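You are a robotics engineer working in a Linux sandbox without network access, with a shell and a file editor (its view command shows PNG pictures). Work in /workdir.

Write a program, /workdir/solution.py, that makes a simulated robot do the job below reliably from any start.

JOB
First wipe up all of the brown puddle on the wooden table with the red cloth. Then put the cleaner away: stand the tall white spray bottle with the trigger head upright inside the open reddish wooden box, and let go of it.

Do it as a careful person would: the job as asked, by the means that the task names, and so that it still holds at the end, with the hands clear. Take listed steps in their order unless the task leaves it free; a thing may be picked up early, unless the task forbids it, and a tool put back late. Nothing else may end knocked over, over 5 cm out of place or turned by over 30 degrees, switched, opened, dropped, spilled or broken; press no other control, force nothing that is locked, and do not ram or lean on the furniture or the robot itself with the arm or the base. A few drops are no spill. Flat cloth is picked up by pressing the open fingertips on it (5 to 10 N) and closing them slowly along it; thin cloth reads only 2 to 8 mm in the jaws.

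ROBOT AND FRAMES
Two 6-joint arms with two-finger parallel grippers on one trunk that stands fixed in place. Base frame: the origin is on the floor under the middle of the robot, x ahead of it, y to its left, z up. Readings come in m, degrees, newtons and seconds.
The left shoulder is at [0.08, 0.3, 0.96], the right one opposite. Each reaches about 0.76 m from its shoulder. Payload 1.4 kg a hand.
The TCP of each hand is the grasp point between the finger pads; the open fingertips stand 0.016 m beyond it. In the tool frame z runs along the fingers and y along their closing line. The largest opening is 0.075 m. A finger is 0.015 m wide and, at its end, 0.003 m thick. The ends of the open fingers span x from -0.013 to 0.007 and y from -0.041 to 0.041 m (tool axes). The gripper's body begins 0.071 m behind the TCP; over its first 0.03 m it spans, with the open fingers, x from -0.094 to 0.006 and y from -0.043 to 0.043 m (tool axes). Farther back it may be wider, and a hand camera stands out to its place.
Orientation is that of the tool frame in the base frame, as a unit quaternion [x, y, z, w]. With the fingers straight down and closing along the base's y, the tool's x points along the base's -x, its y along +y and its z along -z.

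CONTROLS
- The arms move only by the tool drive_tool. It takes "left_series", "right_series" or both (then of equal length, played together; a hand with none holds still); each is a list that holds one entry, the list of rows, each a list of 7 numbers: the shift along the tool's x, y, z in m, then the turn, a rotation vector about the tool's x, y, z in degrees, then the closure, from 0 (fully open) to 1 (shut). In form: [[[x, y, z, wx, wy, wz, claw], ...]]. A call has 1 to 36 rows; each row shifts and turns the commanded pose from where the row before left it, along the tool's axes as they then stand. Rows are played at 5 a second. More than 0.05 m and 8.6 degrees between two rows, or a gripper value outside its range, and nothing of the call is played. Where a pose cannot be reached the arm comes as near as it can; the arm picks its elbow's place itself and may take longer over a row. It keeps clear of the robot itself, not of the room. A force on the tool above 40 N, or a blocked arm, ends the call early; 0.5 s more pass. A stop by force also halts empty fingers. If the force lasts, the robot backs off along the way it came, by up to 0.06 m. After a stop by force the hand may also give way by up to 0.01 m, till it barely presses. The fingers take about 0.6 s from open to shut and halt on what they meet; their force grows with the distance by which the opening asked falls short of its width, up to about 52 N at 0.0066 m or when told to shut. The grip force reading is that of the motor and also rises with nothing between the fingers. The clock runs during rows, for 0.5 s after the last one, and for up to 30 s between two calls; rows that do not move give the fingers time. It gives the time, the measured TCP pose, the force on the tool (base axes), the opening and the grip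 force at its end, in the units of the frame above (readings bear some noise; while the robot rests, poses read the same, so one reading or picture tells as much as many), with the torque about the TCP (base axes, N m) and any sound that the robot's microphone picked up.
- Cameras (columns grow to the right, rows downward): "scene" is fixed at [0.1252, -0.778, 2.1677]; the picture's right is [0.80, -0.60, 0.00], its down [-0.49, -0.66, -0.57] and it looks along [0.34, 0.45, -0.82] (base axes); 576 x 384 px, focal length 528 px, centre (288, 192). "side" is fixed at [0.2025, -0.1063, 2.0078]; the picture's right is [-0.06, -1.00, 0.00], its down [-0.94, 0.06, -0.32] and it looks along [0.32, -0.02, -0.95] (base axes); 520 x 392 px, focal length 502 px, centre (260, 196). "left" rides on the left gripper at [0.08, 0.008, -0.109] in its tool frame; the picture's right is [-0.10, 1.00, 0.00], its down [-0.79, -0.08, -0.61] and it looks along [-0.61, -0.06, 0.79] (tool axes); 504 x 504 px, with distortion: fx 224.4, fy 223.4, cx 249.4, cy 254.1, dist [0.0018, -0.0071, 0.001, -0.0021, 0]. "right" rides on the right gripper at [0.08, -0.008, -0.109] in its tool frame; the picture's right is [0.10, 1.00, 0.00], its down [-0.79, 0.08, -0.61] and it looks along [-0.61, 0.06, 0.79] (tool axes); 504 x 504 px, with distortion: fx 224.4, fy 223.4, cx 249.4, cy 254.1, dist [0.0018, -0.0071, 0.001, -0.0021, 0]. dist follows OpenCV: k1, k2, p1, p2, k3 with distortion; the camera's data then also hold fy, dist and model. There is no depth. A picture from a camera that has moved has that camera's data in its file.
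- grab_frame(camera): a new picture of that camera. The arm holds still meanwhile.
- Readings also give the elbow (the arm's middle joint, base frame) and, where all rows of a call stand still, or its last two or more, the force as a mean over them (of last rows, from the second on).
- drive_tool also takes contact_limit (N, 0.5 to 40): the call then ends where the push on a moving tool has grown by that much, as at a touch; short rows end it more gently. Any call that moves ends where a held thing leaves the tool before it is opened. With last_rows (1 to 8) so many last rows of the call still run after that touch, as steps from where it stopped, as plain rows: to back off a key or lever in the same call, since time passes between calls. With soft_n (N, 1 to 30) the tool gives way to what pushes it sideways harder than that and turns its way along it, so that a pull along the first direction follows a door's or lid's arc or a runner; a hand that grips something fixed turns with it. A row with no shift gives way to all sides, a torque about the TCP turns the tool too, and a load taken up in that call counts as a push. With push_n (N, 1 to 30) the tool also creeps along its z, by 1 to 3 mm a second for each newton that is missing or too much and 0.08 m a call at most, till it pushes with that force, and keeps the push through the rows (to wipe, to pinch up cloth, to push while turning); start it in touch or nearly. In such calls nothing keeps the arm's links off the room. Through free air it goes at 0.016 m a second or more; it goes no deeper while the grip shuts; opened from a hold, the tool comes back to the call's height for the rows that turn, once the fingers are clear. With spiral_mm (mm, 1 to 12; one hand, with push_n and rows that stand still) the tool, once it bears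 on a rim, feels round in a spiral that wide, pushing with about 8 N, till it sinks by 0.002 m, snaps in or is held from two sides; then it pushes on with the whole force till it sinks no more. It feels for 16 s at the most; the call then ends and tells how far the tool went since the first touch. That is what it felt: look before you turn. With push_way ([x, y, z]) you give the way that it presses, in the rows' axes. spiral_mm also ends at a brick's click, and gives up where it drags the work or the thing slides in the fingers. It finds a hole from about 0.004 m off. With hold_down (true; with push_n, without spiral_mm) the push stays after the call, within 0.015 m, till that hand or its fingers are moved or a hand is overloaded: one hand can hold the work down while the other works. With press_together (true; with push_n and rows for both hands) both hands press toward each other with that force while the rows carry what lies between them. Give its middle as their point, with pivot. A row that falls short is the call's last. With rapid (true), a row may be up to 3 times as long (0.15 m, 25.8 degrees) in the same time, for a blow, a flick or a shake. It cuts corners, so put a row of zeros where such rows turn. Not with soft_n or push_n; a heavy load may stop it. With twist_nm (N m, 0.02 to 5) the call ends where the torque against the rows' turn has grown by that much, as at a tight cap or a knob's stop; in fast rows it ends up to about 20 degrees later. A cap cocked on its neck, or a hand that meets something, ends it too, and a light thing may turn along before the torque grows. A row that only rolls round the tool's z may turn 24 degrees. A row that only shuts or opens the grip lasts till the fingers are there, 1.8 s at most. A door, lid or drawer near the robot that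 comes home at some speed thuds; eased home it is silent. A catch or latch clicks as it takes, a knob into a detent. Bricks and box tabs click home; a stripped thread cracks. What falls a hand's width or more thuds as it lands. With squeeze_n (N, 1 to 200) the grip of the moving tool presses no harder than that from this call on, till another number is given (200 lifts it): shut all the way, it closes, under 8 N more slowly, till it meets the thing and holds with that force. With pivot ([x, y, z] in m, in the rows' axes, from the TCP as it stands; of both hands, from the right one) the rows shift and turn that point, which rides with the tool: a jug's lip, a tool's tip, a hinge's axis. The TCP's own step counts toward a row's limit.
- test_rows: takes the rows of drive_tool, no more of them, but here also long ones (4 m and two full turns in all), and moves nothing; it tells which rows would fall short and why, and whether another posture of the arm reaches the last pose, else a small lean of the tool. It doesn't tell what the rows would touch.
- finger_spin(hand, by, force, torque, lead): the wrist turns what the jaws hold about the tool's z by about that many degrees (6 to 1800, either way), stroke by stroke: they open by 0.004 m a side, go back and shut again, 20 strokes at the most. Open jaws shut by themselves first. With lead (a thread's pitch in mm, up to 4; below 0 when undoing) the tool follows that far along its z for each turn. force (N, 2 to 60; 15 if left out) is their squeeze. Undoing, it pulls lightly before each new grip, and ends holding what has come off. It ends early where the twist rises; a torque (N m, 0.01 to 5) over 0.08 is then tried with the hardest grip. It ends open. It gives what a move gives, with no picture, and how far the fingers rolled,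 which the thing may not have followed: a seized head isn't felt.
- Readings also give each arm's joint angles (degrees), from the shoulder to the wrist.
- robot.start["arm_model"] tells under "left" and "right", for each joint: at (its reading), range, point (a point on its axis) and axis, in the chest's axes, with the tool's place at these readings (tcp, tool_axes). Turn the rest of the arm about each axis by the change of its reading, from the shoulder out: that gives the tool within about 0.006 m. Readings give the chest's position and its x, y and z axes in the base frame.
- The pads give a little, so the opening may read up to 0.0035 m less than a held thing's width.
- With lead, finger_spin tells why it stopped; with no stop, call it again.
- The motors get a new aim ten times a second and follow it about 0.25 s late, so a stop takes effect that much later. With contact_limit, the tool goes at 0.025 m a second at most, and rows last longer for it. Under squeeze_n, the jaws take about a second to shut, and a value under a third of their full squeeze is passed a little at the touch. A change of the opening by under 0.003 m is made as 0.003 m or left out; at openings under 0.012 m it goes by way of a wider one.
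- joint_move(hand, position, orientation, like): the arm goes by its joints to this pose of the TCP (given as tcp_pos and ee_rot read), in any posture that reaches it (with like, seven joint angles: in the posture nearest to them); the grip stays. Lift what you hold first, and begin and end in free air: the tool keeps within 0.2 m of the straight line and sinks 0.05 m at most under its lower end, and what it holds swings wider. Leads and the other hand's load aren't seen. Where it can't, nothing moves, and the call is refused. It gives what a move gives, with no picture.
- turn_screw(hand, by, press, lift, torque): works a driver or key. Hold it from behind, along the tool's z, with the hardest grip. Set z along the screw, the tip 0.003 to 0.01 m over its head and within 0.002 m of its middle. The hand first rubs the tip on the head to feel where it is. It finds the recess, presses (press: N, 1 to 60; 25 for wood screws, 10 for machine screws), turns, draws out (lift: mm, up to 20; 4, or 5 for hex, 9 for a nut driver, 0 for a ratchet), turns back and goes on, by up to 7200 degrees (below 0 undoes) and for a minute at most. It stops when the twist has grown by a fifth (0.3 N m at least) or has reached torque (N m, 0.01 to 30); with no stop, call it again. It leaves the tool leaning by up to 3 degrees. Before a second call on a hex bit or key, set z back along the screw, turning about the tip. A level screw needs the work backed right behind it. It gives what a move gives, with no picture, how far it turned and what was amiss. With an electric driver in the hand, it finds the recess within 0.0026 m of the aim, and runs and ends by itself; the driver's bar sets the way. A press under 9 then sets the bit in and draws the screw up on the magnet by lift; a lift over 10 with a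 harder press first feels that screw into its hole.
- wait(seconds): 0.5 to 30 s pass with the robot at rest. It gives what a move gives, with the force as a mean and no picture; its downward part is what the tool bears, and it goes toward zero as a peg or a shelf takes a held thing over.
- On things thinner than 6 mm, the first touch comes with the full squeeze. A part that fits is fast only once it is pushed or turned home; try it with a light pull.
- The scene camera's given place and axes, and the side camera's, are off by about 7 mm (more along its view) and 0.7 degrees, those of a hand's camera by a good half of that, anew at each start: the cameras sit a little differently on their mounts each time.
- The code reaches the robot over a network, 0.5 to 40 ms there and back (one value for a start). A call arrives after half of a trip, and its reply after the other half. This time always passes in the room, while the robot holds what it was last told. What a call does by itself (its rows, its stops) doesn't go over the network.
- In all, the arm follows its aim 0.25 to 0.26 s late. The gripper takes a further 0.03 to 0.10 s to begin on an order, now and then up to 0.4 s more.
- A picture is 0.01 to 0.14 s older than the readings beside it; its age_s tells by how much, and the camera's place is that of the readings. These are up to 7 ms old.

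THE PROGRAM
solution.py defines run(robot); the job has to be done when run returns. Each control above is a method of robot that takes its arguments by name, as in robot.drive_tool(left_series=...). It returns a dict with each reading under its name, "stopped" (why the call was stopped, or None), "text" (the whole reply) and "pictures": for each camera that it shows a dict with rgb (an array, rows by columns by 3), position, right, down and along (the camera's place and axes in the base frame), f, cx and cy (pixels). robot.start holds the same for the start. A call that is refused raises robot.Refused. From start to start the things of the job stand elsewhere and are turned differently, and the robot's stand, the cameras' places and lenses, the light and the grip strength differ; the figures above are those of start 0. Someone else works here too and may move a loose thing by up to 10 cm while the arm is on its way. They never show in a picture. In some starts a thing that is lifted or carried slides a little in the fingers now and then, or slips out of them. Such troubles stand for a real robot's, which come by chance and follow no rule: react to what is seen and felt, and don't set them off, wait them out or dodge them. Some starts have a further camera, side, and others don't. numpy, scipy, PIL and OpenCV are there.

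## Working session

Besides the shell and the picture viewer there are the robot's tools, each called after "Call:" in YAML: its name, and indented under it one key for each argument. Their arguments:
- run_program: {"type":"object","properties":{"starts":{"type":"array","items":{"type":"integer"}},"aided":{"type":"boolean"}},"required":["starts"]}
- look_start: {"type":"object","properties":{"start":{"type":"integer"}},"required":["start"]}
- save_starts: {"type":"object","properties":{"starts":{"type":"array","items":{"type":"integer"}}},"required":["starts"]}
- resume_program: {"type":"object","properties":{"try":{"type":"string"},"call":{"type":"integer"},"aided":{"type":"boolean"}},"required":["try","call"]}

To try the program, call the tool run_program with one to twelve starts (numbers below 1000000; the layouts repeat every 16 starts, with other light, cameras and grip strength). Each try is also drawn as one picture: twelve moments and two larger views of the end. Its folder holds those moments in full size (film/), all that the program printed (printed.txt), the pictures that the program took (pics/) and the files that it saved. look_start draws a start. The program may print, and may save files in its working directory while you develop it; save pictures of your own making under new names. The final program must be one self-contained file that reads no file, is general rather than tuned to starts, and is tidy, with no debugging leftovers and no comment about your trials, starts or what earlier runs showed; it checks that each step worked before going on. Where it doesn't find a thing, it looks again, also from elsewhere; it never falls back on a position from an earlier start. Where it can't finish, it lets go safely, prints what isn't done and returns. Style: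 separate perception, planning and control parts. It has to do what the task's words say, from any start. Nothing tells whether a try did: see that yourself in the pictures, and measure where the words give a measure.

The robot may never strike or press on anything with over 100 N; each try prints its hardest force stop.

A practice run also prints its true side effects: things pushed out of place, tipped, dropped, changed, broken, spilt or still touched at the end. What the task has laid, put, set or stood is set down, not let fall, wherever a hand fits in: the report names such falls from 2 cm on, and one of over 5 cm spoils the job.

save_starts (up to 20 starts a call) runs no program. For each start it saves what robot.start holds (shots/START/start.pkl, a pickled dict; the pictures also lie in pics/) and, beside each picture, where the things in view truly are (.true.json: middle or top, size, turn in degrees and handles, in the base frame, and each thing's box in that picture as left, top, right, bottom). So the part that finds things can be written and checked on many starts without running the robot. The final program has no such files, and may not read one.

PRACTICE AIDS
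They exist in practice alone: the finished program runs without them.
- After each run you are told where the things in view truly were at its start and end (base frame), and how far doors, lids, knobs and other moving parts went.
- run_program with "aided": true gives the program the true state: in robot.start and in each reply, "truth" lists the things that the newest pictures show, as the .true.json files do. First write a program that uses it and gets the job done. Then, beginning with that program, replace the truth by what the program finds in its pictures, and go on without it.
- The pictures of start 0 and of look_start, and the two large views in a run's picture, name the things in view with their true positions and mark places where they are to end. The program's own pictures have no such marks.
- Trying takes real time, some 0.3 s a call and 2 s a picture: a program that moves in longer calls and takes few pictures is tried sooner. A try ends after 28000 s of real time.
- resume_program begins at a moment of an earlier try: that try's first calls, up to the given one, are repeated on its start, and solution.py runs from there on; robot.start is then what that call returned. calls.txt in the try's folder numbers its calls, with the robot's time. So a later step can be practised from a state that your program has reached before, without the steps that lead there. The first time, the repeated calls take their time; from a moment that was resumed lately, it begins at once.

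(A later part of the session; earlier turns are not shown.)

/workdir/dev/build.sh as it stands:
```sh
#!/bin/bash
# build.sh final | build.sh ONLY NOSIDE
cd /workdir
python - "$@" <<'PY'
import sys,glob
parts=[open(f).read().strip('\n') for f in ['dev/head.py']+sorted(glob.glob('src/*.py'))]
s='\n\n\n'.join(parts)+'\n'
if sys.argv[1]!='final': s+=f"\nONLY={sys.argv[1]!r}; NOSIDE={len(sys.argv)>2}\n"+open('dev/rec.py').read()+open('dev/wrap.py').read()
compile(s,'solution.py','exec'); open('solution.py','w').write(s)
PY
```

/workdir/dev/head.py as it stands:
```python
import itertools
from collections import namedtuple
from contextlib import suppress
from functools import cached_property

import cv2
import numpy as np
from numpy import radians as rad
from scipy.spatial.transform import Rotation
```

```bash
cd /workdir && cat src/e_job.py; cat dev/rec.py dev/wrap.py
```

```text
class Eyes:
    """Takes the pictures in which things are looked for."""

    def __init__(self, robot, arms):
        self.robot, self.arms = robot, arms
        self.fixed = [camera for camera in ("side", "scene") if camera in robot.start["pictures"]]

    def look(self, camera):
        return View(self.robot.grab_frame(camera=camera)["pictures"][camera])

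    def links(self):
        return [link for arm in self.arms for link in arm.links()]

    def search(self, name, find, arm):
        """What find makes of the first picture that shows the thing, and that picture's camera.

        The fixed cameras are tried first, then again with the arm elsewhere and with its own camera.
        """
        for pose in [None, *lookouts(arm.kinematics)]:
            if pose:
                arm.move(pose)
            for camera in self.fixed + ([arm.side] if pose else []):
                found = find(self.look(camera))
                if found is not None:
                    return found, camera
        raise Setback(f"the {name} can't be found")


# ----------------------------------------------------------------------------
# The job
# ----------------------------------------------------------------------------


class Wiping:
    """Wipes up the puddle with the cloth and lays the cloth back."""

    GOAL = "wiping up the puddle"
    ROUNDS = 3
    WIPE_FORCE, PINCH_FORCE = 3.0, 7.0
    THINNEST_FOLD = 0.0008

    def __init__(self, arm, eyes):
        self.arm, self.eyes, self.kinematics = arm, eyes, arm.kinematics
        self.table = TABLE_HEIGHT  # as this hand feels it
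        self.stain = None
        self.cloth_place = None

    def attempt(self):
        if self.stain is None:
            self.find_puddle()
        self.pick_up_cloth()
        self.scrub()
        self.lay_down_cloth()
        self.inspect()

    def withdraw(self):
        if self.has_cloth():
            self.lay_down_cloth()
        self.let_go()
        self.arm.move(resting(self.kinematics))

    def find_puddle(self):
        rough, _ = self.eyes.search("puddle", lambda view: find_patch(view, "puddle", WORK_AREA, self.table), self.arm)
        _, close = self.look_for_brown(rough)
        self.stain = rough if close is None else close

    def look_for_brown(self, points):
        middle = points.mean(0)
        self.arm.move(looking_down_on(self.kinematics, middle))
        view = self.eyes.look(self.arm.side)
        return view, find_patch(view, "puddle", around(middle, 0.13), self.table)

    def pick_up_cloth(self):
        self.arm.move(resting(self.kinematics))
        (cloth, bottle), _ = self.eyes.search("cloth", self.find_cloth_and_bottle, self.arm)
        point = pinch_point(self.kinematics, cloth, bottle)
        self.arm.move(looking_ahead_at(self.kinematics, point))
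        cloth = find_patch(self.eyes.look(self.arm.side), "cloth", around(point, 0.25), self.table)
        if cloth is None:
            raise Setback("the cloth is no longer where it was seen")
        point = pinch_point(self.kinematics, cloth, bottle)
        self.arm.move(self.above(point, 0.05))
        self.arm.move(self.pressing(point, self.WIPE_FORCE), pace=SLOW)
        self.table = self.arm.position[2] - TOUCH_HEIGHT
        firm = self.pressing(point, self.PINCH_FORCE)
        self.arm.play([(pose, FULL_OPENING) for pose in between([self.arm.pose, firm], SLOW)]
                      + [(firm, opening) for opening in closing(FULL_OPENING, 0.0, 12)]
                      + [(pose, 0.0) for pose in between([firm, self.pressing(point, self.WIPE_FORCE)], SLOW)])
        self.table = self.arm.position[2] - TOUCH_HEIGHT
        self.arm.move(self.above(point, 0.03), pace=STEADY)
        if self.cloth_place is None:
            self.cloth_place = point
        self.check_cloth()

    def find_cloth_and_bottle(self, view):
        cloth = find_patch(view, "cloth", WORK_AREA, TABLE_HEIGHT)
        return None if cloth is None else (cloth, fit(BOTTLE, view, self.eyes.links(), WORK_AREA, TABLE_HEIGHT))

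    def scrub(self):
        corners = wiping_lanes(self.kinematics, self.stain, self.table + TOUCH_HEIGHT)
        for _ in range(self.ROUNDS):
            self.arm.move(self.above(corners[0], 0.025))
            self.arm.move(*[self.pressing(corner, self.WIPE_FORCE) for corner in corners],
                          self.above(corners[-1], 0.025), pace=STEADY)
            self.check_cloth()

    def lay_down_cloth(self):
        self.arm.move(self.above(self.cloth_place, 0.03), self.pressing(self.cloth_place, 0.0), pace=STEADY)
        self.let_go()

    def let_go(self):
        if self.arm.opening < FULL_OPENING:
            self.arm.grip(FULL_OPENING)
        if self.arm.position[2] < 1.0:
            self.arm.move(looking_ahead_at(self.kinematics, self.arm.position))

    def inspect(self):
        view, rest = self.look_for_brown(self.stain)
        if rest is not None:
            self.stain = np.vstack([self.stain, rest])
            raise Setback("some of the puddle is left")
        if bare_share(view, self.stain) < 0.7:
            raise Setback("the wiped place doesn't show bare wood")

    def has_cloth(self):
        return self.arm.opening == 0 and self.arm.width > self.THINNEST_FOLD

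    def check_cloth(self):
        if not self.has_cloth():
            raise Setback("the cloth isn't in the fingers")

    def pressing(self, point, force):
        return slanting(self.kinematics, at_height(point, self.table + TOUCH_HEIGHT), force)

    def above(self, point, gap):
        return slanting(self.kinematics, at_height(point, self.table + TOUCH_HEIGHT + gap))


class Stowing:
    """Takes the bottle by its neck, stands it in the box and lets go."""

    GOAL = "standing the bottle in the box"
    WEIGHT = 7.0
    CARRY_HEIGHT = 0.16
    NECK_WIDTHS = (0.02, 0.04)

    def __init__(self, arm, eyes):
        self.arm, self.eyes, self.kinematics = arm, eyes, arm.kinematics
        self.camera = self.bottle = self.box = None
        self.origin = self.azimuth = self.roll = self.opening = None

    def attempt(self):
        self.survey()
        if not self.is_stowed():
            self.grasp()
            self.put_in_box()
            self.release()
            self.arm.move(resting(self.kinematics))
            self.survey()
        if not self.is_stowed():
            raise Setback("the bottle doesn't stand in the box")

    def withdraw(self):
        if self.has_bottle():
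            self.lift(self.arm.position)
            self.hover(self.origin, self.azimuth)
            self.set_down(self.origin, self.azimuth)
        if self.arm.pose.tilt > rad(60):
            self.release()
        self.arm.move(resting(self.kinematics))

    def survey(self):
        (self.bottle, self.box), self.camera = self.eyes.search("bottle or the box", self.find_both, self.arm)

    def find_both(self, view):
        found = [fit(shape, view, self.eyes.links(), WORK_AREA, TABLE_HEIGHT) for shape in (BOTTLE, BOX)]
        return found if all(found) else None

    def is_stowed(self):
        return room_in(self.box, self.bottle.position, self.bottle.yaw) > -0.012

    def grasp(self):
        self.azimuth, self.opening = choose_approach(self.kinematics, self.bottle)
        self.origin, self.roll = self.bottle.position, 0.0
        self.arm.grip(self.opening, rows=2)
        for standoff, rise, leeway, pace in ((0.18, 0.025, 0.07, BRISK), (0.1, 0, 0.03, STEADY), (0.05, 0, 0.02, SLOW)):
            foot = self.origin - standoff * heading(self.azimuth) + rise * UP
            self.arm.move(holding(foot, self.azimuth, self.roll), pace=pace)
            collar = find_collar(self.eyes.look(self.arm.side), self.origin + COLLAR_HEIGHT * UP, self.bottle.yaw, leeway)
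            if collar is None:
                raise Setback("the bottle is no longer where it was seen")
            self.origin = collar.position - COLLAR_HEIGHT * UP
            self.roll = float(np.arcsin(collar.axis @ np.cross(heading(self.azimuth), UP)))
        self.arm.move(holding(self.origin, self.azimuth, self.roll), pace=SLOW)
        self.arm.grip(0.0)
        self.check_bottle()

    def put_in_box(self):
        self.bottle = self.see_again(BOTTLE, self.bottle)
        offset = self.origin - self.bottle.position
        nozzle = self.bottle.yaw - self.azimuth
        swivel = self.azimuth - self.kinematics.outward(self.origin)
        self.box = self.see_again(BOX, self.box)
        for _ in range(4):
            box = self.box
            foot, azimuth = choose_spot(self.kinematics, box._replace(position=box.position + offset), nozzle, swivel)
            self.lift(self.arm.position)
            self.hover(foot, azimuth)
            self.box = self.see_again(BOX, box)
            if level_distance(self.box.position, box.position) > 0.03:
                continue
            self.set_down(foot, azimuth)
            meant = Sighting(foot - offset, azimuth + nozzle, 0.0)
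            seen = self.see_again(BOTTLE, meant)
            if room_in(self.box, seen.position, seen.yaw) > 0 and self.arm.position[2] < foot[2] + GRIP_HEIGHT + 0.05:
                return
            offset = at_height(foot - seen.position, offset[2])
        raise Setback("the bottle doesn't come to stand on the box's floor")

    def see_again(self, shape, last):
        """A new sighting by the fixed camera of the survey, or the last one where it is hidden."""
        if self.camera not in self.eyes.fixed:
            return last
        view = self.eyes.look(self.camera)
        return fit(shape, view, self.eyes.links(), around(last.position, 0.13), last.position[2]) or last

    def lift(self, position):
        pose = self.arm.pose
        if pose.lift < self.WEIGHT:
            self.arm.move(pose._replace(lift=self.WEIGHT / 2))
            self.hover(at_height(position - GRIP_DEPTH * heading(pose.azimuth), self.origin[2]), pose.azimuth)

    def hover(self, foot, azimuth):
        above = at_height(foot, self.origin[2] + self.CARRY_HEIGHT)
        self.arm.jump(carrying(self.kinematics, above, azimuth, self.roll, self.WEIGHT))
        self.check_bottle()

    def set_down(self, foot, azimuth):
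        stages = [carrying(self.kinematics, foot + gap * UP, azimuth, self.roll, self.WEIGHT) for gap in (0.1, 0.05, 0)]
        self.arm.move(*stages, stages[-1]._replace(lift=self.WEIGHT / 2), pace=SLOW)
        self.arm.move(carrying(self.kinematics, at_height(foot, self.arm.position[2] - GRIP_HEIGHT), azimuth, self.roll, -1.0))
        self.check_bottle()

    def release(self):
        self.arm.grip(self.opening, rows=8)
        pose = self.arm.pose._replace(lift=0.0)
        self.arm.move(shifted(pose, -0.12 * heading(pose.azimuth)), pace=SLOW)

    def has_bottle(self):
        return self.arm.opening == 0 and self.NECK_WIDTHS[0] < self.arm.width < self.NECK_WIDTHS[1]

    def check_bottle(self):
        if not self.has_bottle():
            raise Setback("the bottle's neck isn't in the fingers")


def carry_out(step, attempts=5):
    """Try a step till it has worked, withdrawing the hand each time; tell whether it did."""
    for _ in range(attempts):
        try:
            step.attempt()
            step.withdraw()
            return True
        except Setback as setback:
            print(f"Setback in {step.GOAL}: {setback}.")
        with suppress(Setback):
            step.withdraw()
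    return False


def run(robot):
    left, right = Arm(robot, "left"), Arm(robot, "right")
    eyes = Eyes(robot, (left, right))
    for arm in (left, right):
        with suppress(Setback):
            arm.jump(resting(arm.kinematics))
    steps = [Wiping(left, eyes), Stowing(right, eyes)]
    while steps and carry_out(steps[0]):
        steps.pop(0)
    print("Not done: " + " and ".join(step.GOAL for step in steps) + "." if steps else "The job is done.")
# ---- development only: records every call
import pickle
class Rec:
    def __init__(s,robot):
        s.r=robot; s.start=robot.start; s.Refused=robot.Refused; s.log=[('start',{},robot.start)]
    def __getattr__(s,name):
        def f(**k):
            r=getattr(s.r,name)(**k); s.log.append((name,k,r))
            if name!='grab_frame':
                h=k.get('hand') or ('left' if 'left_series' in k else 'right'); R=Rotation.from_quat(r[h+'_ee_rot']).as_matrix()
                x=[l for l in r['text'].split('\n') if not l.startswith(('left_','right_','chest','time','left joints','right joints'))]
                dbg(f"#{len(s.log)-1} t={r['time']} {name[:5]} {h} n={len(k.get(h+'_series',[[]])[0])}",r[h+'_tcp_pos'],'az %.1f tilt %.1f'%(np.degrees(bearing(R[:,2])),np.degrees(np.arccos(-R[2,2]))),'F',r[h+'_wrist_force'],'w',r[h+'_grip_width'],r[h+'_gripper_force'],*x)
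            else:
                dbg(f"#{len(s.log)-1} look",k['camera'],*[f"{t['name'][:10]} {t['centre']} yaw {t.get('yaw')} tilt {t.get('tilt')}" for t in r.get('truth') or [] if t['name'] in ('spray bottle','cherry box')])
            return r
        return f
    def truth(s,name):
        for _,_,r in s.log[::-1]:
            for t in r.get('truth') or []:
                if t['name']==name: return t
    def save(s):
        pickle.dump(s.log,open('log.pkl','wb'))
def dbg(*a):
    with open('dbg.txt','a') as f: print(*a,file=f)
np.set_printoptions(precision=3,suppress=True,linewidth=170)

# ---- development only
_run=run
def _spy(name,fmt):
    f=globals()[name]
    def g(*a,**k):
        r=f(*a,**k); dbg('   ',name,fmt(r,*a)); return r
    globals()[name]=g
_s=lambda r:None if r is None else f"{r.position} yaw {np.degrees(r.yaw):.0f} m {r.match:.2f} {r.axis[:2]}"
_spy('fit',lambda r,sh,*a:('bottle ' if sh is BOTTLE else 'box ')+str(_s(r)))
_spy('find_collar',lambda r,*a:_s(r))
_spy('find_patch',lambda r,v,c,*a:(c,None if r is None else (round(len(r)*CELL**2*1e4),r.mean(0))))
_spy('bare_share',lambda r,*a:r)
_spy('pinch_point',lambda r,*a:r)
_spy('room_in',lambda r,*a:'') if False else None
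_spy('choose_spot',lambda r,k,b,n,s:(r[0],round(np.degrees(r[1])),'room %.3f'%room_in(b,r[0],r[1]+n)))
_spy('choose_approach',lambda r,k,b:('psi',round(np.degrees(r[0]-k.outward(b.position))),'noz',round(np.degrees(wrap(b.yaw-r[0]))),r[1]))
def run(robot):
    robot=Rec(robot)
    if NOSIDE: robot.start=dict(robot.start,pictures={k:v for k,v in robot.start['pictures'].items() if k!='side'})
    if ONLY=='bottle': Wiping.attempt=lambda s:None
    if ONLY=='wipe': Stowing.attempt=lambda s:None
    try: _run(robot)
    finally: robot.save()
```

```bash
cd /workdir && dev/build.sh all
```

```text
(no output)
```

Call:
run_program:
  starts: [18,19,20,22,23,25,26,27]
  aided: true

```text
start 18: the program ran to its end; ended at 266 s after 136 calls; force stops 0; side effects: none; picture: runs/020_start18/film.png
truly, at the start (base frame, m): solvent cloth middle [0.683, 0.008, 0.881], its own corners [[0.573, 0.079, 0.881], [0.574, -0.06, 0.881], [0.79, -0.058, 0.881], [0.789, 0.08, 0.881]], 100% lying open; spray bottle middle [0.559, -0.228, 1.015], turned 114.0 degrees; cherry box middle [0.712, -0.525, 0.915], turned 40.0 degrees; spray bottle trigger middle [0.574, -0.262, 1.105], turned to -0.0 degrees (shut 0.0, open 20.0)
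truly, at the end (base frame, m): solvent cloth middle [0.659, 0.086, 0.887], its own corners [[0.584, 0.065, 0.881], [0.607, 0.093, 0.889], [0.697, 0.149, 0.881], [0.699, 0.152, 0.886]], 36% lying open; spray bottle middle [0.555, -0.238, 1.015], turned 113.0 degrees; cherry box middle [0.712, -0.525, 0.915], turned 40.0 degrees; spray bottle trigger middle [0.569, -0.272, 1.105], turned to -0.0 degrees (shut 0.0, open 20.0)
truly, parts that move: spray bottle trigger turns from 0 (shut) to 20 (open) degrees: -0 at the start, -0 to -0 on the way, -0 at the end; inflator pressure dial turns from 0 (shut) to 180 (open) degrees: 0 at the start, 0 to 0 on the way, 0 at the end
Setback in standing the bottle in the box: the robot refused a move (it found no way there; nothing moved).
Setback in standing the bottle in the box: the robot refused a move (it found no way there; nothing moved).
Setback in standing the bottle in the box: the robot refused a move (it found no way there; nothing moved).
Setback in standing the bottle in the box: the robot refused a move (it found no way there; nothing moved).
Setback in standing the bottle in the box: the robot refused a move (it found no way there; nothing moved).
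Not done: standing the bottle in the box.

start 19: the program ran to its end; ended at 140 s after 55 calls; force stops 0; side effects: none; picture: runs/020_start19/film.png
truly, at the start (base frame, m): solvent cloth middle [0.683, 0.258, 0.881], its own corners [[0.573, 0.329, 0.881], [0.574, 0.19, 0.881], [0.79, 0.192, 0.881], [0.789, 0.33, 0.881]], 100% lying open; spray bottle middle [0.622, 0.054, 1.015], turned 44.0 degrees; cherry box middle [0.751, -0.255, 0.915], turned 172.0 degrees
truly, at the end (base frame, m): solvent cloth middle [0.674, 0.281, 0.887], its own corners [[0.613, 0.294, 0.881], [0.632, 0.286, 0.881], [0.694, 0.31, 0.882], [0.7, 0.31, 0.881]], 43% lying open; spray bottle middle [0.745, -0.265, 1.025], turned 14.0 degrees; cherry box middle [0.751, -0.255, 0.915], turned 172.0 degrees; spray bottle trigger middle [0.709, -0.273, 1.115], turned to -0.0 degrees (shut 0.0, open 20.0)
truly, parts that move: inflator pressure dial turns from 0 (shut) to 180 (open) degrees: 0 at the start, 0 to 0 on the way, 0 at the end; spray bottle trigger turns from 0 (shut) to 20 (open) degrees: -0 at the start, -0 to -0 on the way, -0 at the end
The job is done.

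start 20: the program ran to its end; ended at 202 s after 76 calls; force stops 0; side effects: spray cleaner tipped; spray cleaner was dropped, not set down; picture: runs/020_start20/film.png
truly, at the start (base frame, m): solvent cloth middle [0.683, 0.008, 0.881], its own corners [[0.573, 0.079, 0.881], [0.574, -0.06, 0.881], [0.79, -0.058, 0.881], [0.789, 0.08, 0.881]], 100% lying open; spray bottle middle [0.645, -0.165, 1.015], turned 74.0 degrees; cherry box middle [0.681, -0.532, 0.915], turned -54.0 degrees; spray bottle trigger middle [0.635, -0.201, 1.105], turned to -0.0 degrees (shut 0.0, open 20.0)
truly, at the end (base frame, m): solvent cloth middle [0.642, 0.078, 0.891], its own corners [[0.59, 0.044, 0.883], [0.65, 0.035, 0.881], [0.69, 0.152, 0.881], [0.588, 0.143, 0.886]], 38% lying open; spray bottle middle [0.849, -0.264, 0.907], turned 82.0 degrees; cherry box middle [0.681, -0.532, 0.915], turned -54.0 degrees
truly, parts that move: spray bottle trigger turns from 0 (shut) to 20 (open) degrees: -0 at the start, -0 to -0 on the way, -0 at the end; inflator pressure dial turns from 0 (shut) to 180 (open) degrees: 0 at the start, 0 to 0 on the way, 0 at the end; inflator switch turns from 0 (shut) to 50 (open) degrees: -0 at the start, -0 to -0 on the way, -0 at the end
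Setback in standing the bottle in the box: stopped (right hand): the held thing left the tool; the commanded pose is now the measured one.
Setback in standing the bottle in the box: the bottle is no longer where it was seen.
Setback in standing the bottle in the box: the bottle is no longer where it was seen.
Setback in standing the bottle in the box: the bottle is no longer where it was seen.
Setback in standing the bottle in the box: the bottle is no longer where it was seen.
Not done: standing the bottle in the box.

start 22: the program ran to its end; ended at 138 s after 55 calls; force stops 0; side effects: none; picture: runs/020_start22/film.png
truly, at the start (base frame, m): solvent cloth middle [0.683, 0.058, 0.881], its own corners [[0.573, 0.129, 0.881], [0.574, -0.01, 0.881], [0.79, -0.008, 0.881], [0.789, 0.13, 0.881]], 100% lying open; spray bottle middle [0.698, -0.168, 1.015], turned 21.0 degrees; cherry box middle [0.622, -0.399, 0.915], turned -27.0 degrees; spray bottle trigger middle [0.663, -0.181, 1.105], turned to -0.0 degrees (shut 0.0, open 20.0)
truly, at the end (base frame, m): solvent cloth middle [0.673, 0.125, 0.886], its own corners [[0.599, 0.09, 0.883], [0.625, 0.162, 0.881], [0.756, 0.187, 0.881], [0.679, 0.191, 0.883]], 40% lying open; spray bottle middle [0.625, -0.39, 1.025], turned 39.0 degrees; cherry box middle [0.622, -0.399, 0.915], turned -27.0 degrees; spray bottle trigger middle [0.596, -0.413, 1.115], turned to -0.0 degrees (shut 0.0, open 20.0)
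truly, parts that move: spray bottle trigger turns from 0 (shut) to 20 (open) degrees: -0 at the start, -0 to -0 on the way, -0 at the end; inflator pressure dial turns from 0 (shut) to 180 (open) degrees: 0 at the start, 0 to 0 on the way, 0 at the end; inflator switch turns from 0 (shut) to 50 (open) degrees: -0 at the start, -0 to -0 on the way, -0 at the end
The job is done.

start 23: the program ran to its end; ended at 136 s after 55 calls; force stops 0; side effects: none; picture: runs/020_start23/film.png
truly, at the start (base frame, m): solvent cloth middle [0.683, 0.058, 0.881], its own corners [[0.573, 0.129, 0.881], [0.574, -0.01, 0.881], [0.79, -0.008, 0.881], [0.789, 0.13, 0.881]], 100% lying open; spray bottle middle [0.626, -0.153, 1.015], turned 7.0 degrees; cherry box middle [0.728, -0.373, 0.915], turned 106.0 degrees; spray bottle trigger middle [0.589, -0.158, 1.105], turned to -0.0 degrees (shut 0.0, open 20.0)
truly, at the end (base frame, m): solvent cloth middle [0.667, 0.113, 0.888], its own corners [[0.628, 0.135, 0.884], [0.647, 0.144, 0.881], [0.657, 0.061, 0.881], [0.751, 0.136, 0.894]], 31% lying open; spray bottle middle [0.738, -0.373, 1.025], turned -7.0 degrees; cherry box middle [0.728, -0.373, 0.915], turned 106.0 degrees; spray bottle trigger middle [0.701, -0.369, 1.115], turned to -0.0 degrees (shut 0.0, open 20.0)
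truly, parts that move: spray bottle trigger turns from 0 (shut) to 20 (open) degrees: -0 at the start, -0 to -0 on the way, -0 at the end; inflator pressure dial turns from 0 (shut) to 180 (open) degrees: 0 at the start, 0 to 0 on the way, 0 at the end; inflator switch turns from 0 (shut) to 50 (open) degrees: -0 at the start, -0 to -0 on the way, -0 at the end
The job is done.

start 25: the program ran to its end; ended at 160 s after 66 calls; force stops 0; side effects: none; picture: runs/020_start25/film.png
truly, at the start (base frame, m): solvent cloth middle [0.683, 0.058, 0.881], its own corners [[0.573, 0.129, 0.881], [0.574, -0.01, 0.881], [0.79, -0.008, 0.881], [0.789, 0.13, 0.881]], 100% lying open; spray bottle middle [0.527, -0.159, 1.015], turned -124.0 degrees; cherry box middle [0.669, -0.413, 0.915], turned -4.0 degrees; spray bottle trigger middle [0.548, -0.129, 1.105], turned to -0.0 degrees (shut 0.0, open 20.0)
truly, at the end (base frame, m): solvent cloth middle [0.639, 0.114, 0.887], its own corners [[0.61, 0.084, 0.885], [0.641, 0.053, 0.881], [0.638, 0.188, 0.881], [0.643, 0.18, 0.892]], 43% lying open; spray bottle middle [0.669, -0.417, 1.025], turned -169.0 degrees; cherry box middle [0.669, -0.413, 0.915], turned -4.0 degrees; spray bottle trigger middle [0.705, -0.41, 1.115], turned to -0.0 degrees (shut 0.0, open 20.0)
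truly, parts that move: spray bottle trigger turns from 0 (shut) to 20 (open) degrees: -0 at the start, -0 to -0 on the way, -0 at the end; inflator pressure dial turns from 0 (shut) to 180 (open) degrees: 0 at the start, 0 to 0 on the way, 0 at the end; inflator switch turns from 0 (shut) to 50 (open) degrees: -0 at the start, -0 to -0 on the way, -0 at the end
Setback in wiping up the puddle: the cloth isn't in the fingers.
The job is done.

start 26: the program ran to its end; ended at 268 s after 136 calls; force stops 0; side effects: none; picture: runs/020_start26/film.png
truly, at the start (base frame, m): solvent cloth middle [0.683, 0.058, 0.881], its own corners [[0.573, 0.129, 0.881], [0.574, -0.01, 0.881], [0.79, -0.008, 0.881], [0.789, 0.13, 0.881]], 100% lying open; spray bottle middle [0.535, -0.099, 1.015], turned 169.0 degrees; cherry box middle [0.749, -0.402, 0.915], turned 68.0 degrees; spray bottle trigger middle [0.571, -0.107, 1.105], turned to -0.0 degrees (shut 0.0, open 20.0)
truly, at the end (base frame, m): solvent cloth middle [0.665, 0.106, 0.89], its own corners [[0.586, 0.09, 0.881], [0.635, 0.107, 0.886], [0.728, 0.123, 0.881], [0.65, 0.189, 0.882]], 41% lying open; spray bottle middle [0.552, -0.073, 1.015], turned 173.0 degrees; cherry box middle [0.749, -0.402, 0.915], turned 68.0 degrees; spray bottle trigger middle [0.589, -0.077, 1.105], turned to -0.0 degrees (shut 0.0, open 20.0)
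truly, parts that move: spray bottle trigger turns from 0 (shut) to 20 (open) degrees: -0 at the start, -0 to -0 on the way, -0 at the end; inflator pressure dial turns from 0 (shut) to 180 (open) degrees: 0 at the start, 0 to 0 on the way, 0 at the end
Setback in standing the bottle in the box: the robot refused a move (it found no way there; nothing moved).
Setback in standing the bottle in the box: the robot refused a move (it found no way there; nothing moved).
Setback in standing the bottle in the box: the robot refused a move (it found no way there; nothing moved).
Setback in standing the bottle in the box: the robot refused a move (it found no way there; nothing moved).
Setback in standing the bottle in the box: the robot refused a move (it found no way there; nothing moved).
Not done: standing the bottle in the box.

start 27: the program ran to its end; ended at 139 s after 55 calls; force stops 0; side effects: none; picture: runs/020_start27/film.png
truly, at the start (base frame, m): solvent cloth middle [0.683, 0.058, 0.881], its own corners [[0.573, 0.129, 0.881], [0.574, -0.01, 0.881], [0.79, -0.008, 0.881], [0.789, 0.13, 0.881]], 100% lying open; spray bottle middle [0.636, -0.116, 1.015], turned -51.0 degrees; cherry box middle [0.609, -0.44, 0.915], turned 29.0 degrees; spray bottle trigger middle [0.613, -0.088, 1.105], turned to -0.0 degrees (shut 0.0, open 20.0)
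truly, at the end (base frame, m): solvent cloth middle [0.656, 0.111, 0.888], its own corners [[0.599, 0.083, 0.881], [0.636, 0.067, 0.882], [0.73, 0.18, 0.881], [0.607, 0.18, 0.881]], 44% lying open; spray bottle middle [0.619, -0.439, 1.025], turned -82.0 degrees; cherry box middle [0.609, -0.44, 0.915], turned 29.0 degrees
truly, parts that move: spray bottle trigger turns from 0 (shut) to 20 (open) degrees: -0 at the start, -0 to -0 on the way, -0 at the end; inflator pressure dial turns from 0 (shut) to 180 (open) degrees: 0 at the start, 0 to 0 on the way, 0 at the end
The job is done.
```

```bash
cd /workdir && for s in 18 20 26; do echo == $s; sed -n '/choose_approach/,$p' runs/020_start$s/dbg.txt | head -50 | cut -c1-260; done
```

```text
== 18
    choose_approach ('psi', 20, 'noz', -90, 0.05)
#33 t=98.1 drive right n=4 [0.3114, -0.2991, 1.0203] az 0.4 tilt 20.4 F [0.0, 0.5, 0.4] w 0.05 0.0
#34 t=101.1 drive right n=12 [0.4028, -0.3056, 1.0989] az 28.4 tilt 90.1 F [-0.4, -0.1, 3.1] w 0.05 0.1
#35 look right spray bott [0.559, -0.228, 1.015] yaw 114.0 tilt 0 cherry box [0.712, -0.525, 0.915] yaw 40.0 tilt 0
    find_collar [ 0.566 -0.225  1.095] yaw -61 m 0.81 [ 0.006 -0.029]
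#36 t=103.3 drive right n=7 [0.4797, -0.2715, 1.0644] az 28.7 tilt 89.5 F [-4.5, -0.9, -0.3] w 0.05 0.1
#37 look right spray bott [0.559, -0.228, 1.015] yaw 114.0 tilt 0 cherry box [0.712, -0.525, 0.915] yaw 40.0 tilt 0
    find_collar [ 0.56  -0.227  1.094] yaw -60 m 0.83 [ 0.02  -0.013]
#38 t=105.2 drive right n=6 [0.5179, -0.2493, 1.0619] az 28.8 tilt 89.4 F [-7.0, 0.5, -1.1] w 0.05 0.1
#39 look right spray bott [0.559, -0.228, 1.015] yaw 114.0 tilt 0 cherry box [0.712, -0.525, 0.915] yaw 40.0 tilt 0
    find_collar [ 0.559 -0.228  1.095] yaw -61 m 0.84 [-0.012 -0.032]
#40 t=107.3 drive right n=7 [0.5613, -0.2259, 1.0691] az 28.8 tilt 90.2 F [-5.4, -1.5, -0.7] w 0.05 0.0
#41 t=110.0 drive right n=8 [0.5608, -0.2243, 1.0687] az 29.0 tilt 90.1 F [-4.2, 0.2, 0.4] w 0.0317 56.0
#42 look side spray bott [0.559, -0.228, 1.015] yaw 114.0 tilt 0 cherry box [0.712, -0.525, 0.915] yaw 40.0 tilt 0
    fit bottle [ 0.556 -0.223  0.88 ] yaw -61 m 0.44 [0. 0.]
#43 look side spray bott [0.559, -0.228, 1.015] yaw 114.0 tilt 0 cherry box [0.712, -0.525, 0.915] yaw 40.0 tilt 0
    fit box [ 0.71  -0.523  0.88 ] yaw -141 m 0.93 [0. 0.]
    choose_spot (array([ 0.713, -0.528,  0.889]), 16, 'room 0.053')
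#44 t=112.0 drive right n=3 [0.5612, -0.224, 1.0701] az 29.0 tilt 90.4 F [-4.1, -0.5, -5.3] w 0.0317 55.7
#45 t=113.1 joint right n=0 [0.5628, -0.2272, 1.2282] az 27.9 tilt 90.5 F [-1.1, -0.4, -10.3] w 0.0317 56.3
#46 t=113.8 joint right n=0 [0.5625, -0.2277, 1.2234] az 27.9 tilt 89.5 F [-3.6, 0.0, -9.7] w 0.0317 55.6
#47 t=119.4 drive right n=25 [0.5626, -0.2269, 1.0702] az 28.2 tilt 89.9 F [-2.0, 1.1, -0.3] w 0.0317 55.4
#48 t=120.7 drive right n=4 [0.5623, -0.2261, 1.0686] az 28.2 tilt 89.7 F [-0.3, -0.5, 0.0] w 0.0317 55.8
#49 t=123.7 drive right n=10 [0.5621, -0.2265, 1.0669] az 28.2 tilt 89.3 F [-1.2, 1.2, 1.3] w 0.0498 0.0
#50 t=127.2 drive right n=15 [0.4608, -0.2828, 1.0692] az 28.3 tilt 89.7 F [4.9, -0.2, 0.2] w 0.0498 0.1
#51 t=130.1 drive right n=12 [0.3096, -0.2989, 1.0197] az 0.8 tilt 20.3 F [-0.2, -0.8, -1.1] w 0.0498 0.0
#52 look side spray bott [0.559, -0.232, 1.015] yaw 113.0 tilt 0 cherry box [0.712, -0.525, 0.915] yaw 40.0 tilt 0
    fit bottle [ 0.556 -0.226  0.88 ] yaw -61 m 0.74 [0. 0.]
    fit box [ 0.71  -0.523  0.88 ] yaw -141 m 0.94 [0. 0.]
    choose_approach ('psi', 20, 'noz', -90, 0.05)
#53 t=132.0 drive right n=4 [0.3096, -0.299, 1.0198] az 1.0 tilt 20.3 F [-1.6, -0.2, -1.4] w 0.0498 0.0
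#54 t=134.9 drive right n=12 [0.4023, -0.3077, 1.0994] az 28.2 tilt 90.2 F [1.3, 1.7, 2.5] w 0.0498 0.0
#55 look right spray bott [0.559, -0.232, 1.015] yaw 113.0 tilt 0 cherry box [0.712, -0.525, 0.915] yaw 40.0 tilt 0
    find_collar [ 0.566 -0.229  1.095] yaw -62 m 0.84 [ 0.005 -0.028]
#56 t=137.2 drive right n=7 [0.4801, -0.2722, 1.0659] az 28.6 tilt 89.4 F [-4.9, -0.6, -1.2] w 0.0498 0.1
#57 look right spray bott [0.559, -0.232, 1.015] yaw 113.0 tilt 0 cherry box [0.712, -0.525, 0.915] yaw 40.0 tilt 0
    find_collar [ 0.559 -0.231  1.093] yaw -63 m 0.85 [ 0.018 -0.02 ]
#58 t=139.1 drive right n=6 [0.5183, -0.2534, 1.0626] az 28.7 tilt 89.3 F [-5.1, -0.5, -0.4] w 0.0498 0.1
#59 look right spray bott [0.559, -0.232, 1.015] yaw 113.0 tilt 0 cherry box [0.712, -0.525, 0.915] yaw 40.0 tilt 0
    find_collar [ 0.558 -0.231  1.095] yaw -62 m 0.85 [-0.017 -0.037]
#60 t=141.2 drive right n=7 [0.5613, -0.2289, 1.0681] az 28.8 tilt 90.2 F [-4.9, -0.7, -0.8] w 0.0498 0.1
#61 t=144.1 drive right n=8 [0.5615, -0.2273, 1.0677] az 28.8 tilt 90.0 F [-3.9, -0.1, 0.1] w 0.0315 55.4
#62 look side spray bott [0.559, -0.232, 1.015] yaw 114.0 tilt 0 cherry box [0.712, -0.525, 0.915] yaw 40.0 tilt 0
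    fit bottle [ 0.556 -0.226  0.88 ] yaw -61 m 0.43 [0. 0.]
#63 look side spray bott [0.559, -0.232, 1.015] yaw 114.0 tilt 0 cherry box [0.712, -0.525, 0.915] yaw 40.0 tilt 0
    fit box [ 0.71  -0.523  0.88 ] yaw -141 m 0.93 [0. 0.]
    choose_spot (array([ 0.712, -0.528,  0.889]), 16, 'room 0.054')
#64 t=146.1 drive right n=3 [0.5616, -0.2277, 1.0695] az 28.8 tilt 90.2 F [-0.2, -0.9, -2.6] w 0.0315 55.6
#65 t=147.2 joint right n=0 [0.5623, -0.2287, 1.2289] az 28.1 tilt 90.8 F [-1.9, -1.0, -11.1] w 0.0315 55.8
#66 t=148.0 joint right n=0 [0.5621, -0.2298, 1.2242] az 28.0 tilt 89.7 F [-3.8, 0.9, -10.1] w 0.0315 55.2
== 20
    choose_approach ('psi', -30, 'noz', -90, 0.05)
#33 t=120.3 drive right n=4 [0.3103, -0.3003, 1.0195] az 0.4 tilt 20.0 F [-0.5, 0.0, 0.2] w 0.05 0.1
#34 t=123.4 drive right n=12 [0.4768, -0.1101, 1.0969] az -16.5 tilt 89.9 F [-3.8, -5.0, -1.7] w 0.05 0.1
#35 look right spray bott [0.645, -0.165, 1.015] yaw 74.0 tilt 0 cherry box [0.681, -0.532, 0.915] yaw -54.0 tilt 0
    find_collar [ 0.641 -0.155  1.106] yaw -105 m 0.88 [-0.01  -0.016]
#36 t=125.5 drive right n=6 [0.5472, -0.1292, 1.0776] az -16.8 tilt 89.8 F [-6.6, -3.2, -0.9] w 0.05 0.1
#37 look right spray bott [0.645, -0.165, 1.015] yaw 74.0 tilt 0 cherry box [0.681, -0.532, 0.915] yaw -54.0 tilt 0
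    find_collar [ 0.639 -0.159  1.108] yaw -105 m 0.93 [-0.001 -0.02 ]
#38 t=127.5 drive right n=7 [0.5927, -0.1464, 1.083] az -16.8 tilt 90.3 F [-6.1, -2.6, -0.6] w 0.05 0.2
#39 look right spray bott [0.645, -0.165, 1.015] yaw 74.0 tilt 0 cherry box [0.681, -0.532, 0.915] yaw -54.0 tilt 0
    find_collar [ 0.639 -0.161  1.109] yaw -105 m 0.90 [-0.01  -0.015]
#40 t=129.6 drive right n=7 [0.6405, -0.1628, 1.0848] az -16.9 tilt 90.5 F [-5.0, -2.1, -1.3] w 0.05 0.0
#41 t=132.2 drive right n=8 [0.6408, -0.1645, 1.0847] az -17.2 tilt 90.3 F [-4.7, -1.5, 0.4] w 0.0325 58.2
#42 look side spray bott [0.645, -0.165, 1.015] yaw 74.0 tilt 0 cherry box [0.681, -0.532, 0.915] yaw -54.0 tilt 0
    fit bottle None
#43 look side spray bott [0.645, -0.165, 1.015] yaw 74.0 tilt 0 cherry box [0.681, -0.532, 0.915] yaw -54.0 tilt 0
    fit box [ 0.679 -0.526  0.88 ] yaw -54 m 0.92 [0. 0.]
    choose_spot (array([ 0.673, -0.529,  0.903]), -51, 'room 0.058')
#44 t=134.3 drive right n=3 [0.6412, -0.165, 1.0863] az -17.1 tilt 90.5 F [-5.3, -2.1, -1.9] w 0.0325 57.8
#45 t=135.9 joint right n=0 [0.6385, -0.1645, 1.2512] az -16.4 tilt 91.2 F [1.5, 0.2, 1.4] w 0.0 39.7 stopped (right hand): the held thing left the tool; the commanded pose is now the measured one
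#46 t=138.7 drive right n=10 [0.6452, -0.1594, 1.2315] az -12.7 tilt 89.7 F [0.1, 0.6, -0.9] w 0.05 0.0
#47 t=142.2 drive right n=15 [0.5282, -0.1347, 1.2398] az -12.5 tilt 89.9 F [4.3, 1.9, 3.1] w 0.05 0.0
#48 t=145.2 drive right n=12 [0.3125, -0.2992, 1.0193] az -1.8 tilt 20.6 F [1.6, 2.0, 2.5] w 0.05 0.1
#49 look side spray bott [0.849, -0.264, 0.907] yaw 82.0 tilt 91 cherry box [0.681, -0.532, 0.915] yaw -54.0 tilt 0
    fit bottle [ 0.752 -0.238  0.88 ] yaw 6 m 0.85 [0. 0.]
    fit box [ 0.681 -0.526  0.88 ] yaw -56 m 0.92 [0. 0.]
    choose_approach ('psi', 1, 'noz', 0, 0.075)
#50 t=147.6 drive right n=4 [0.311, -0.2994, 1.0169] az -1.9 tilt 19.9 F [0.5, 0.2, 1.3] w 0.075 0.0
#51 t=150.5 drive right n=12 [0.5761, -0.257, 1.086] az 6.0 tilt 88.4 F [-5.5, -0.3, -1.6] w 0.075 0.0
#52 look right spray bott [0.849, -0.264, 0.907] yaw 82.0 tilt 91 cherry box [0.681, -0.532, 0.915] yaw -54.0 tilt 0
    find_collar None
#53 t=153.1 drive right n=10 [0.5761, -0.2569, 1.0862] az 6.2 tilt 88.4 F [-3.6, -0.6, -0.6] w 0.075 0.0
#54 t=156.7 drive right n=15 [0.4624, -0.2672, 1.0925] az 6.0 tilt 89.8 F [4.3, 2.0, 1.4] w 0.075 0.1
#55 t=159.6 drive right n=12 [0.3104, -0.2993, 1.0137] az -0.7 tilt 19.3 F [-1.9, 1.5, -2.7] w 0.075 0.0
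#56 look side spray bott [0.849, -0.264, 0.907] yaw 82.0 tilt 91 cherry box [0.681, -0.532, 0.915] yaw -54.0 tilt 0
    fit bottle [ 0.752 -0.238  0.88 ] yaw 6 m 0.86 [0. 0.]
    fit box [ 0.679 -0.526  0.88 ] yaw -54 m 0.92 [0. 0.]
    choose_approach ('psi', 1, 'noz', 0, 0.075)
#57 t=161.6 drive right n=4 [0.3105, -0.2994, 1.0137] az -1.1 tilt 19.5 F [-2.0, 0.3, -2.3] w 0.075 0.0
#58 t=164.6 drive right n=12 [0.5776, -0.2554, 1.086] az 5.9 tilt 88.7 F [-6.9, -1.4, -0.9] w 0.075 0.0
#59 look right spray bott [0.849, -0.264, 0.907] yaw 82.0 tilt 91 cherry box [0.681, -0.532, 0.915] yaw -54.0 tilt 0
    find_collar None
#60 t=167.2 drive right n=10 [0.5777, -0.2558, 1.0862] az 6.0 tilt 88.7 F [-4.0, -0.4, 0.2] w 0.075 0.0
#61 t=170.7 drive right n=15 [0.4634, -0.2666, 1.0929] az 6.2 tilt 89.8 F [4.6, 1.0, 1.7] w 0.075 0.0
#62 t=173.7 drive right n=12 [0.3102, -0.3004, 1.0146] az -1.1 tilt 19.5 F [0.4, 0.2, -1.2] w 0.075 0.0
#63 look side spray bott [0.849, -0.264, 0.907] yaw 82.0 tilt 91 cherry box [0.681, -0.532, 0.915] yaw -54.0 tilt 0
    fit bottle [ 0.752 -0.238  0.88 ] yaw 6 m 0.85 [0. 0.]
    fit box [ 0.679 -0.526  0.88 ] yaw -54 m 0.92 [0. 0.]
    choose_approach ('psi', 1, 'noz', 0, 0.075)
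#64 t=175.7 drive right n=4 [0.3103, -0.3004, 1.0146] az -1.1 tilt 19.5 F [-2.4, 0.4, -1.7] w 0.075 0.1
== 26
    choose_approach ('psi', -12, 'noz', -25, 0.075)
#33 t=99.4 drive right n=4 [0.3118, -0.3, 1.0201] az 0.4 tilt 20.0 F [0.7, -0.1, -0.5] w 0.0751 0.0
#34 t=102.4 drive right n=12 [0.3548, -0.1324, 1.0995] az 11.4 tilt 90.1 F [1.1, -1.4, 3.1] w 0.0751 0.0
#35 look right spray bott [0.535, -0.099, 1.015] yaw 169.0 tilt 0 cherry box [0.749, -0.402, 0.915] yaw 68.0 tilt 0
    find_collar [ 0.51  -0.101  1.094] yaw -13 m 0.83 [-0.02   0.016]
#36 t=104.1 drive right n=5 [0.4146, -0.1214, 1.0606] az 11.6 tilt 89.2 F [-3.4, -0.7, -1.6] w 0.0751 0.1
#37 look right spray bott [0.535, -0.099, 1.015] yaw 169.0 tilt 0 cherry box [0.749, -0.402, 0.915] yaw 68.0 tilt 0
    find_collar [ 0.511 -0.104  1.089] yaw -13 m 0.86 [-0.016  0.021]
#38 t=106.3 drive right n=7 [0.4644, -0.1149, 1.0567] az 11.4 tilt 89.3 F [-4.0, -1.7, -1.0] w 0.0751 0.1
#39 look right spray bott [0.535, -0.099, 1.015] yaw 169.0 tilt 0 cherry box [0.749, -0.402, 0.915] yaw 68.0 tilt 0
    find_collar [ 0.517 -0.106  1.089] yaw -12 m 0.86 [-0.006  0.031]
#40 t=108.4 drive right n=7 [0.52, -0.1054, 1.0628] az 11.4 tilt 90.3 F [-4.3, -2.0, -0.9] w 0.0751 0.1
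#41 t=110.9 drive right n=8 [0.5204, -0.1049, 1.0606] az 11.7 tilt 90.0 F [-2.4, -0.2, 0.4] w 0.0337 52.4
#42 look side spray bott [0.535, -0.1, 1.015] yaw 169.0 tilt 0 cherry box [0.749, -0.402, 0.915] yaw 68.0 tilt 0
    fit bottle [ 0.525 -0.098  0.88 ] yaw -12 m 0.63 [0. 0.]
#43 look side spray bott [0.535, -0.1, 1.015] yaw 169.0 tilt 0 cherry box [0.749, -0.402, 0.915] yaw 68.0 tilt 0
    fit box [ 0.739 -0.399  0.88 ] yaw -113 m 0.94 [0. 0.]
    choose_spot (array([ 0.731, -0.407,  0.883]), -19, 'room 0.054')
#44 t=112.9 drive right n=3 [0.5203, -0.1038, 1.0625] az 11.8 tilt 90.3 F [-5.1, -2.5, -4.7] w 0.0337 51.6
#45 t=114.5 joint right n=0 [0.5222, -0.1031, 1.2137] az 11.9 tilt 89.0 F [0.9, 0.9, -6.8] w 0.0306 51.1
#46 t=115.2 joint right n=0 [0.5224, -0.1037, 1.2126] az 11.8 tilt 88.8 F [-1.5, -0.1, -8.3] w 0.0306 51.5
#47 t=120.8 drive right n=25 [0.5214, -0.1045, 1.0687] az 11.5 tilt 90.5 F [0.4, -0.3, 0.2] w 0.0306 50.5
#48 t=122.1 drive right n=4 [0.5222, -0.1044, 1.0672] az 11.7 tilt 89.8 F [-0.4, 1.7, 0.3] w 0.0306 50.6
#49 t=124.8 drive right n=10 [0.5209, -0.1039, 1.0619] az 11.7 tilt 88.6 F [-1.5, -1.0, 1.8] w 0.0748 0.1
#50 t=128.5 drive right n=16 [0.4061, -0.1282, 1.0695] az 11.5 tilt 90.1 F [4.6, 2.2, 1.8] w 0.0748 0.0
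#51 t=131.4 drive right n=12 [0.3095, -0.2997, 1.0185] az -0.1 tilt 20.2 F [-4.3, 1.3, -3.3] w 0.0748 0.1
#52 look side spray bott [0.54, -0.095, 1.015] yaw 168.0 tilt 0 cherry box [0.749, -0.402, 0.915] yaw 68.0 tilt 0
    fit bottle [ 0.53  -0.094  0.88 ] yaw -12 m 0.87 [0. 0.]
    fit box [ 0.741 -0.399  0.88 ] yaw -113 m 0.94 [0. 0.]
    choose_approach ('psi', -11, 'noz', -25, 0.075)
#53 t=133.3 drive right n=4 [0.3096, -0.2998, 1.0186] az -0.1 tilt 20.3 F [-2.9, 0.7, -3.4] w 0.0748 0.1
#54 t=136.2 drive right n=12 [0.3584, -0.1335, 1.0994] az 12.9 tilt 89.9 F [1.5, -2.0, 0.5] w 0.0748 0.0
#55 look right spray bott [0.54, -0.095, 1.015] yaw 168.0 tilt 0 cherry box [0.749, -0.402, 0.915] yaw 68.0 tilt 0
    find_collar [ 0.512 -0.098  1.093] yaw -14 m 0.83 [-0.021  0.016]
#56 t=138.0 drive right n=5 [0.4169, -0.1204, 1.0585] az 13.1 tilt 89.3 F [-3.9, -2.3, 0.1] w 0.0748 0.1
#57 look right spray bott [0.54, -0.095, 1.015] yaw 168.0 tilt 0 cherry box [0.749, -0.402, 0.915] yaw 68.0 tilt 0
    find_collar [ 0.521 -0.099  1.091] yaw -13 m 0.88 [0.011 0.036]
#58 t=140.4 drive right n=8 [0.4733, -0.1089, 1.0615] az 13.0 tilt 89.6 F [-5.2, -2.7, -0.8] w 0.0748 0.1
#59 look right spray bott [0.54, -0.095, 1.015] yaw 168.0 tilt 0 cherry box [0.749, -0.402, 0.915] yaw 68.0 tilt 0
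    find_collar [ 0.522 -0.101  1.09 ] yaw -13 m 0.82 [-0.004  0.035]
#60 t=142.5 drive right n=7 [0.5243, -0.0998, 1.061] az 12.9 tilt 89.7 F [-6.4, -2.4, -1.1] w 0.0748 0.0
#61 t=144.9 drive right n=8 [0.5247, -0.0996, 1.0618] az 12.8 tilt 89.9 F [-4.6, -1.8, 0.1] w 0.033 51.5
#62 look side spray bott [0.54, -0.095, 1.015] yaw 168.0 tilt 0 cherry box [0.749, -0.402, 0.915] yaw 68.0 tilt 0
    fit bottle [ 0.53  -0.094  0.88 ] yaw -12 m 0.64 [0. 0.]
#63 look side spray bott [0.54, -0.095, 1.015] yaw 168.0 tilt 0 cherry box [0.749, -0.402, 0.915] yaw 68.0 tilt 0
    fit box [ 0.739 -0.399  0.88 ] yaw -113 m 0.94 [0. 0.]
    choose_spot (array([ 0.731, -0.406,  0.884]), -14, 'room 0.056')
#64 t=147.0 drive right n=3 [0.525, -0.0998, 1.0637] az 12.9 tilt 90.2 F [-0.7, 1.8, -3.1] w 0.033 51.5
#65 t=148.5 joint right n=0 [0.5271, -0.098, 1.2137] az 13.1 tilt 88.9 F [2.5, 0.8, -6.7] w 0.0303 50.9
#66 t=149.3 joint right n=0 [0.5271, -0.0987, 1.2113] az 13.4 tilt 88.3 F [-0.8, 0.9, -8.7] w 0.0303 50.9
```

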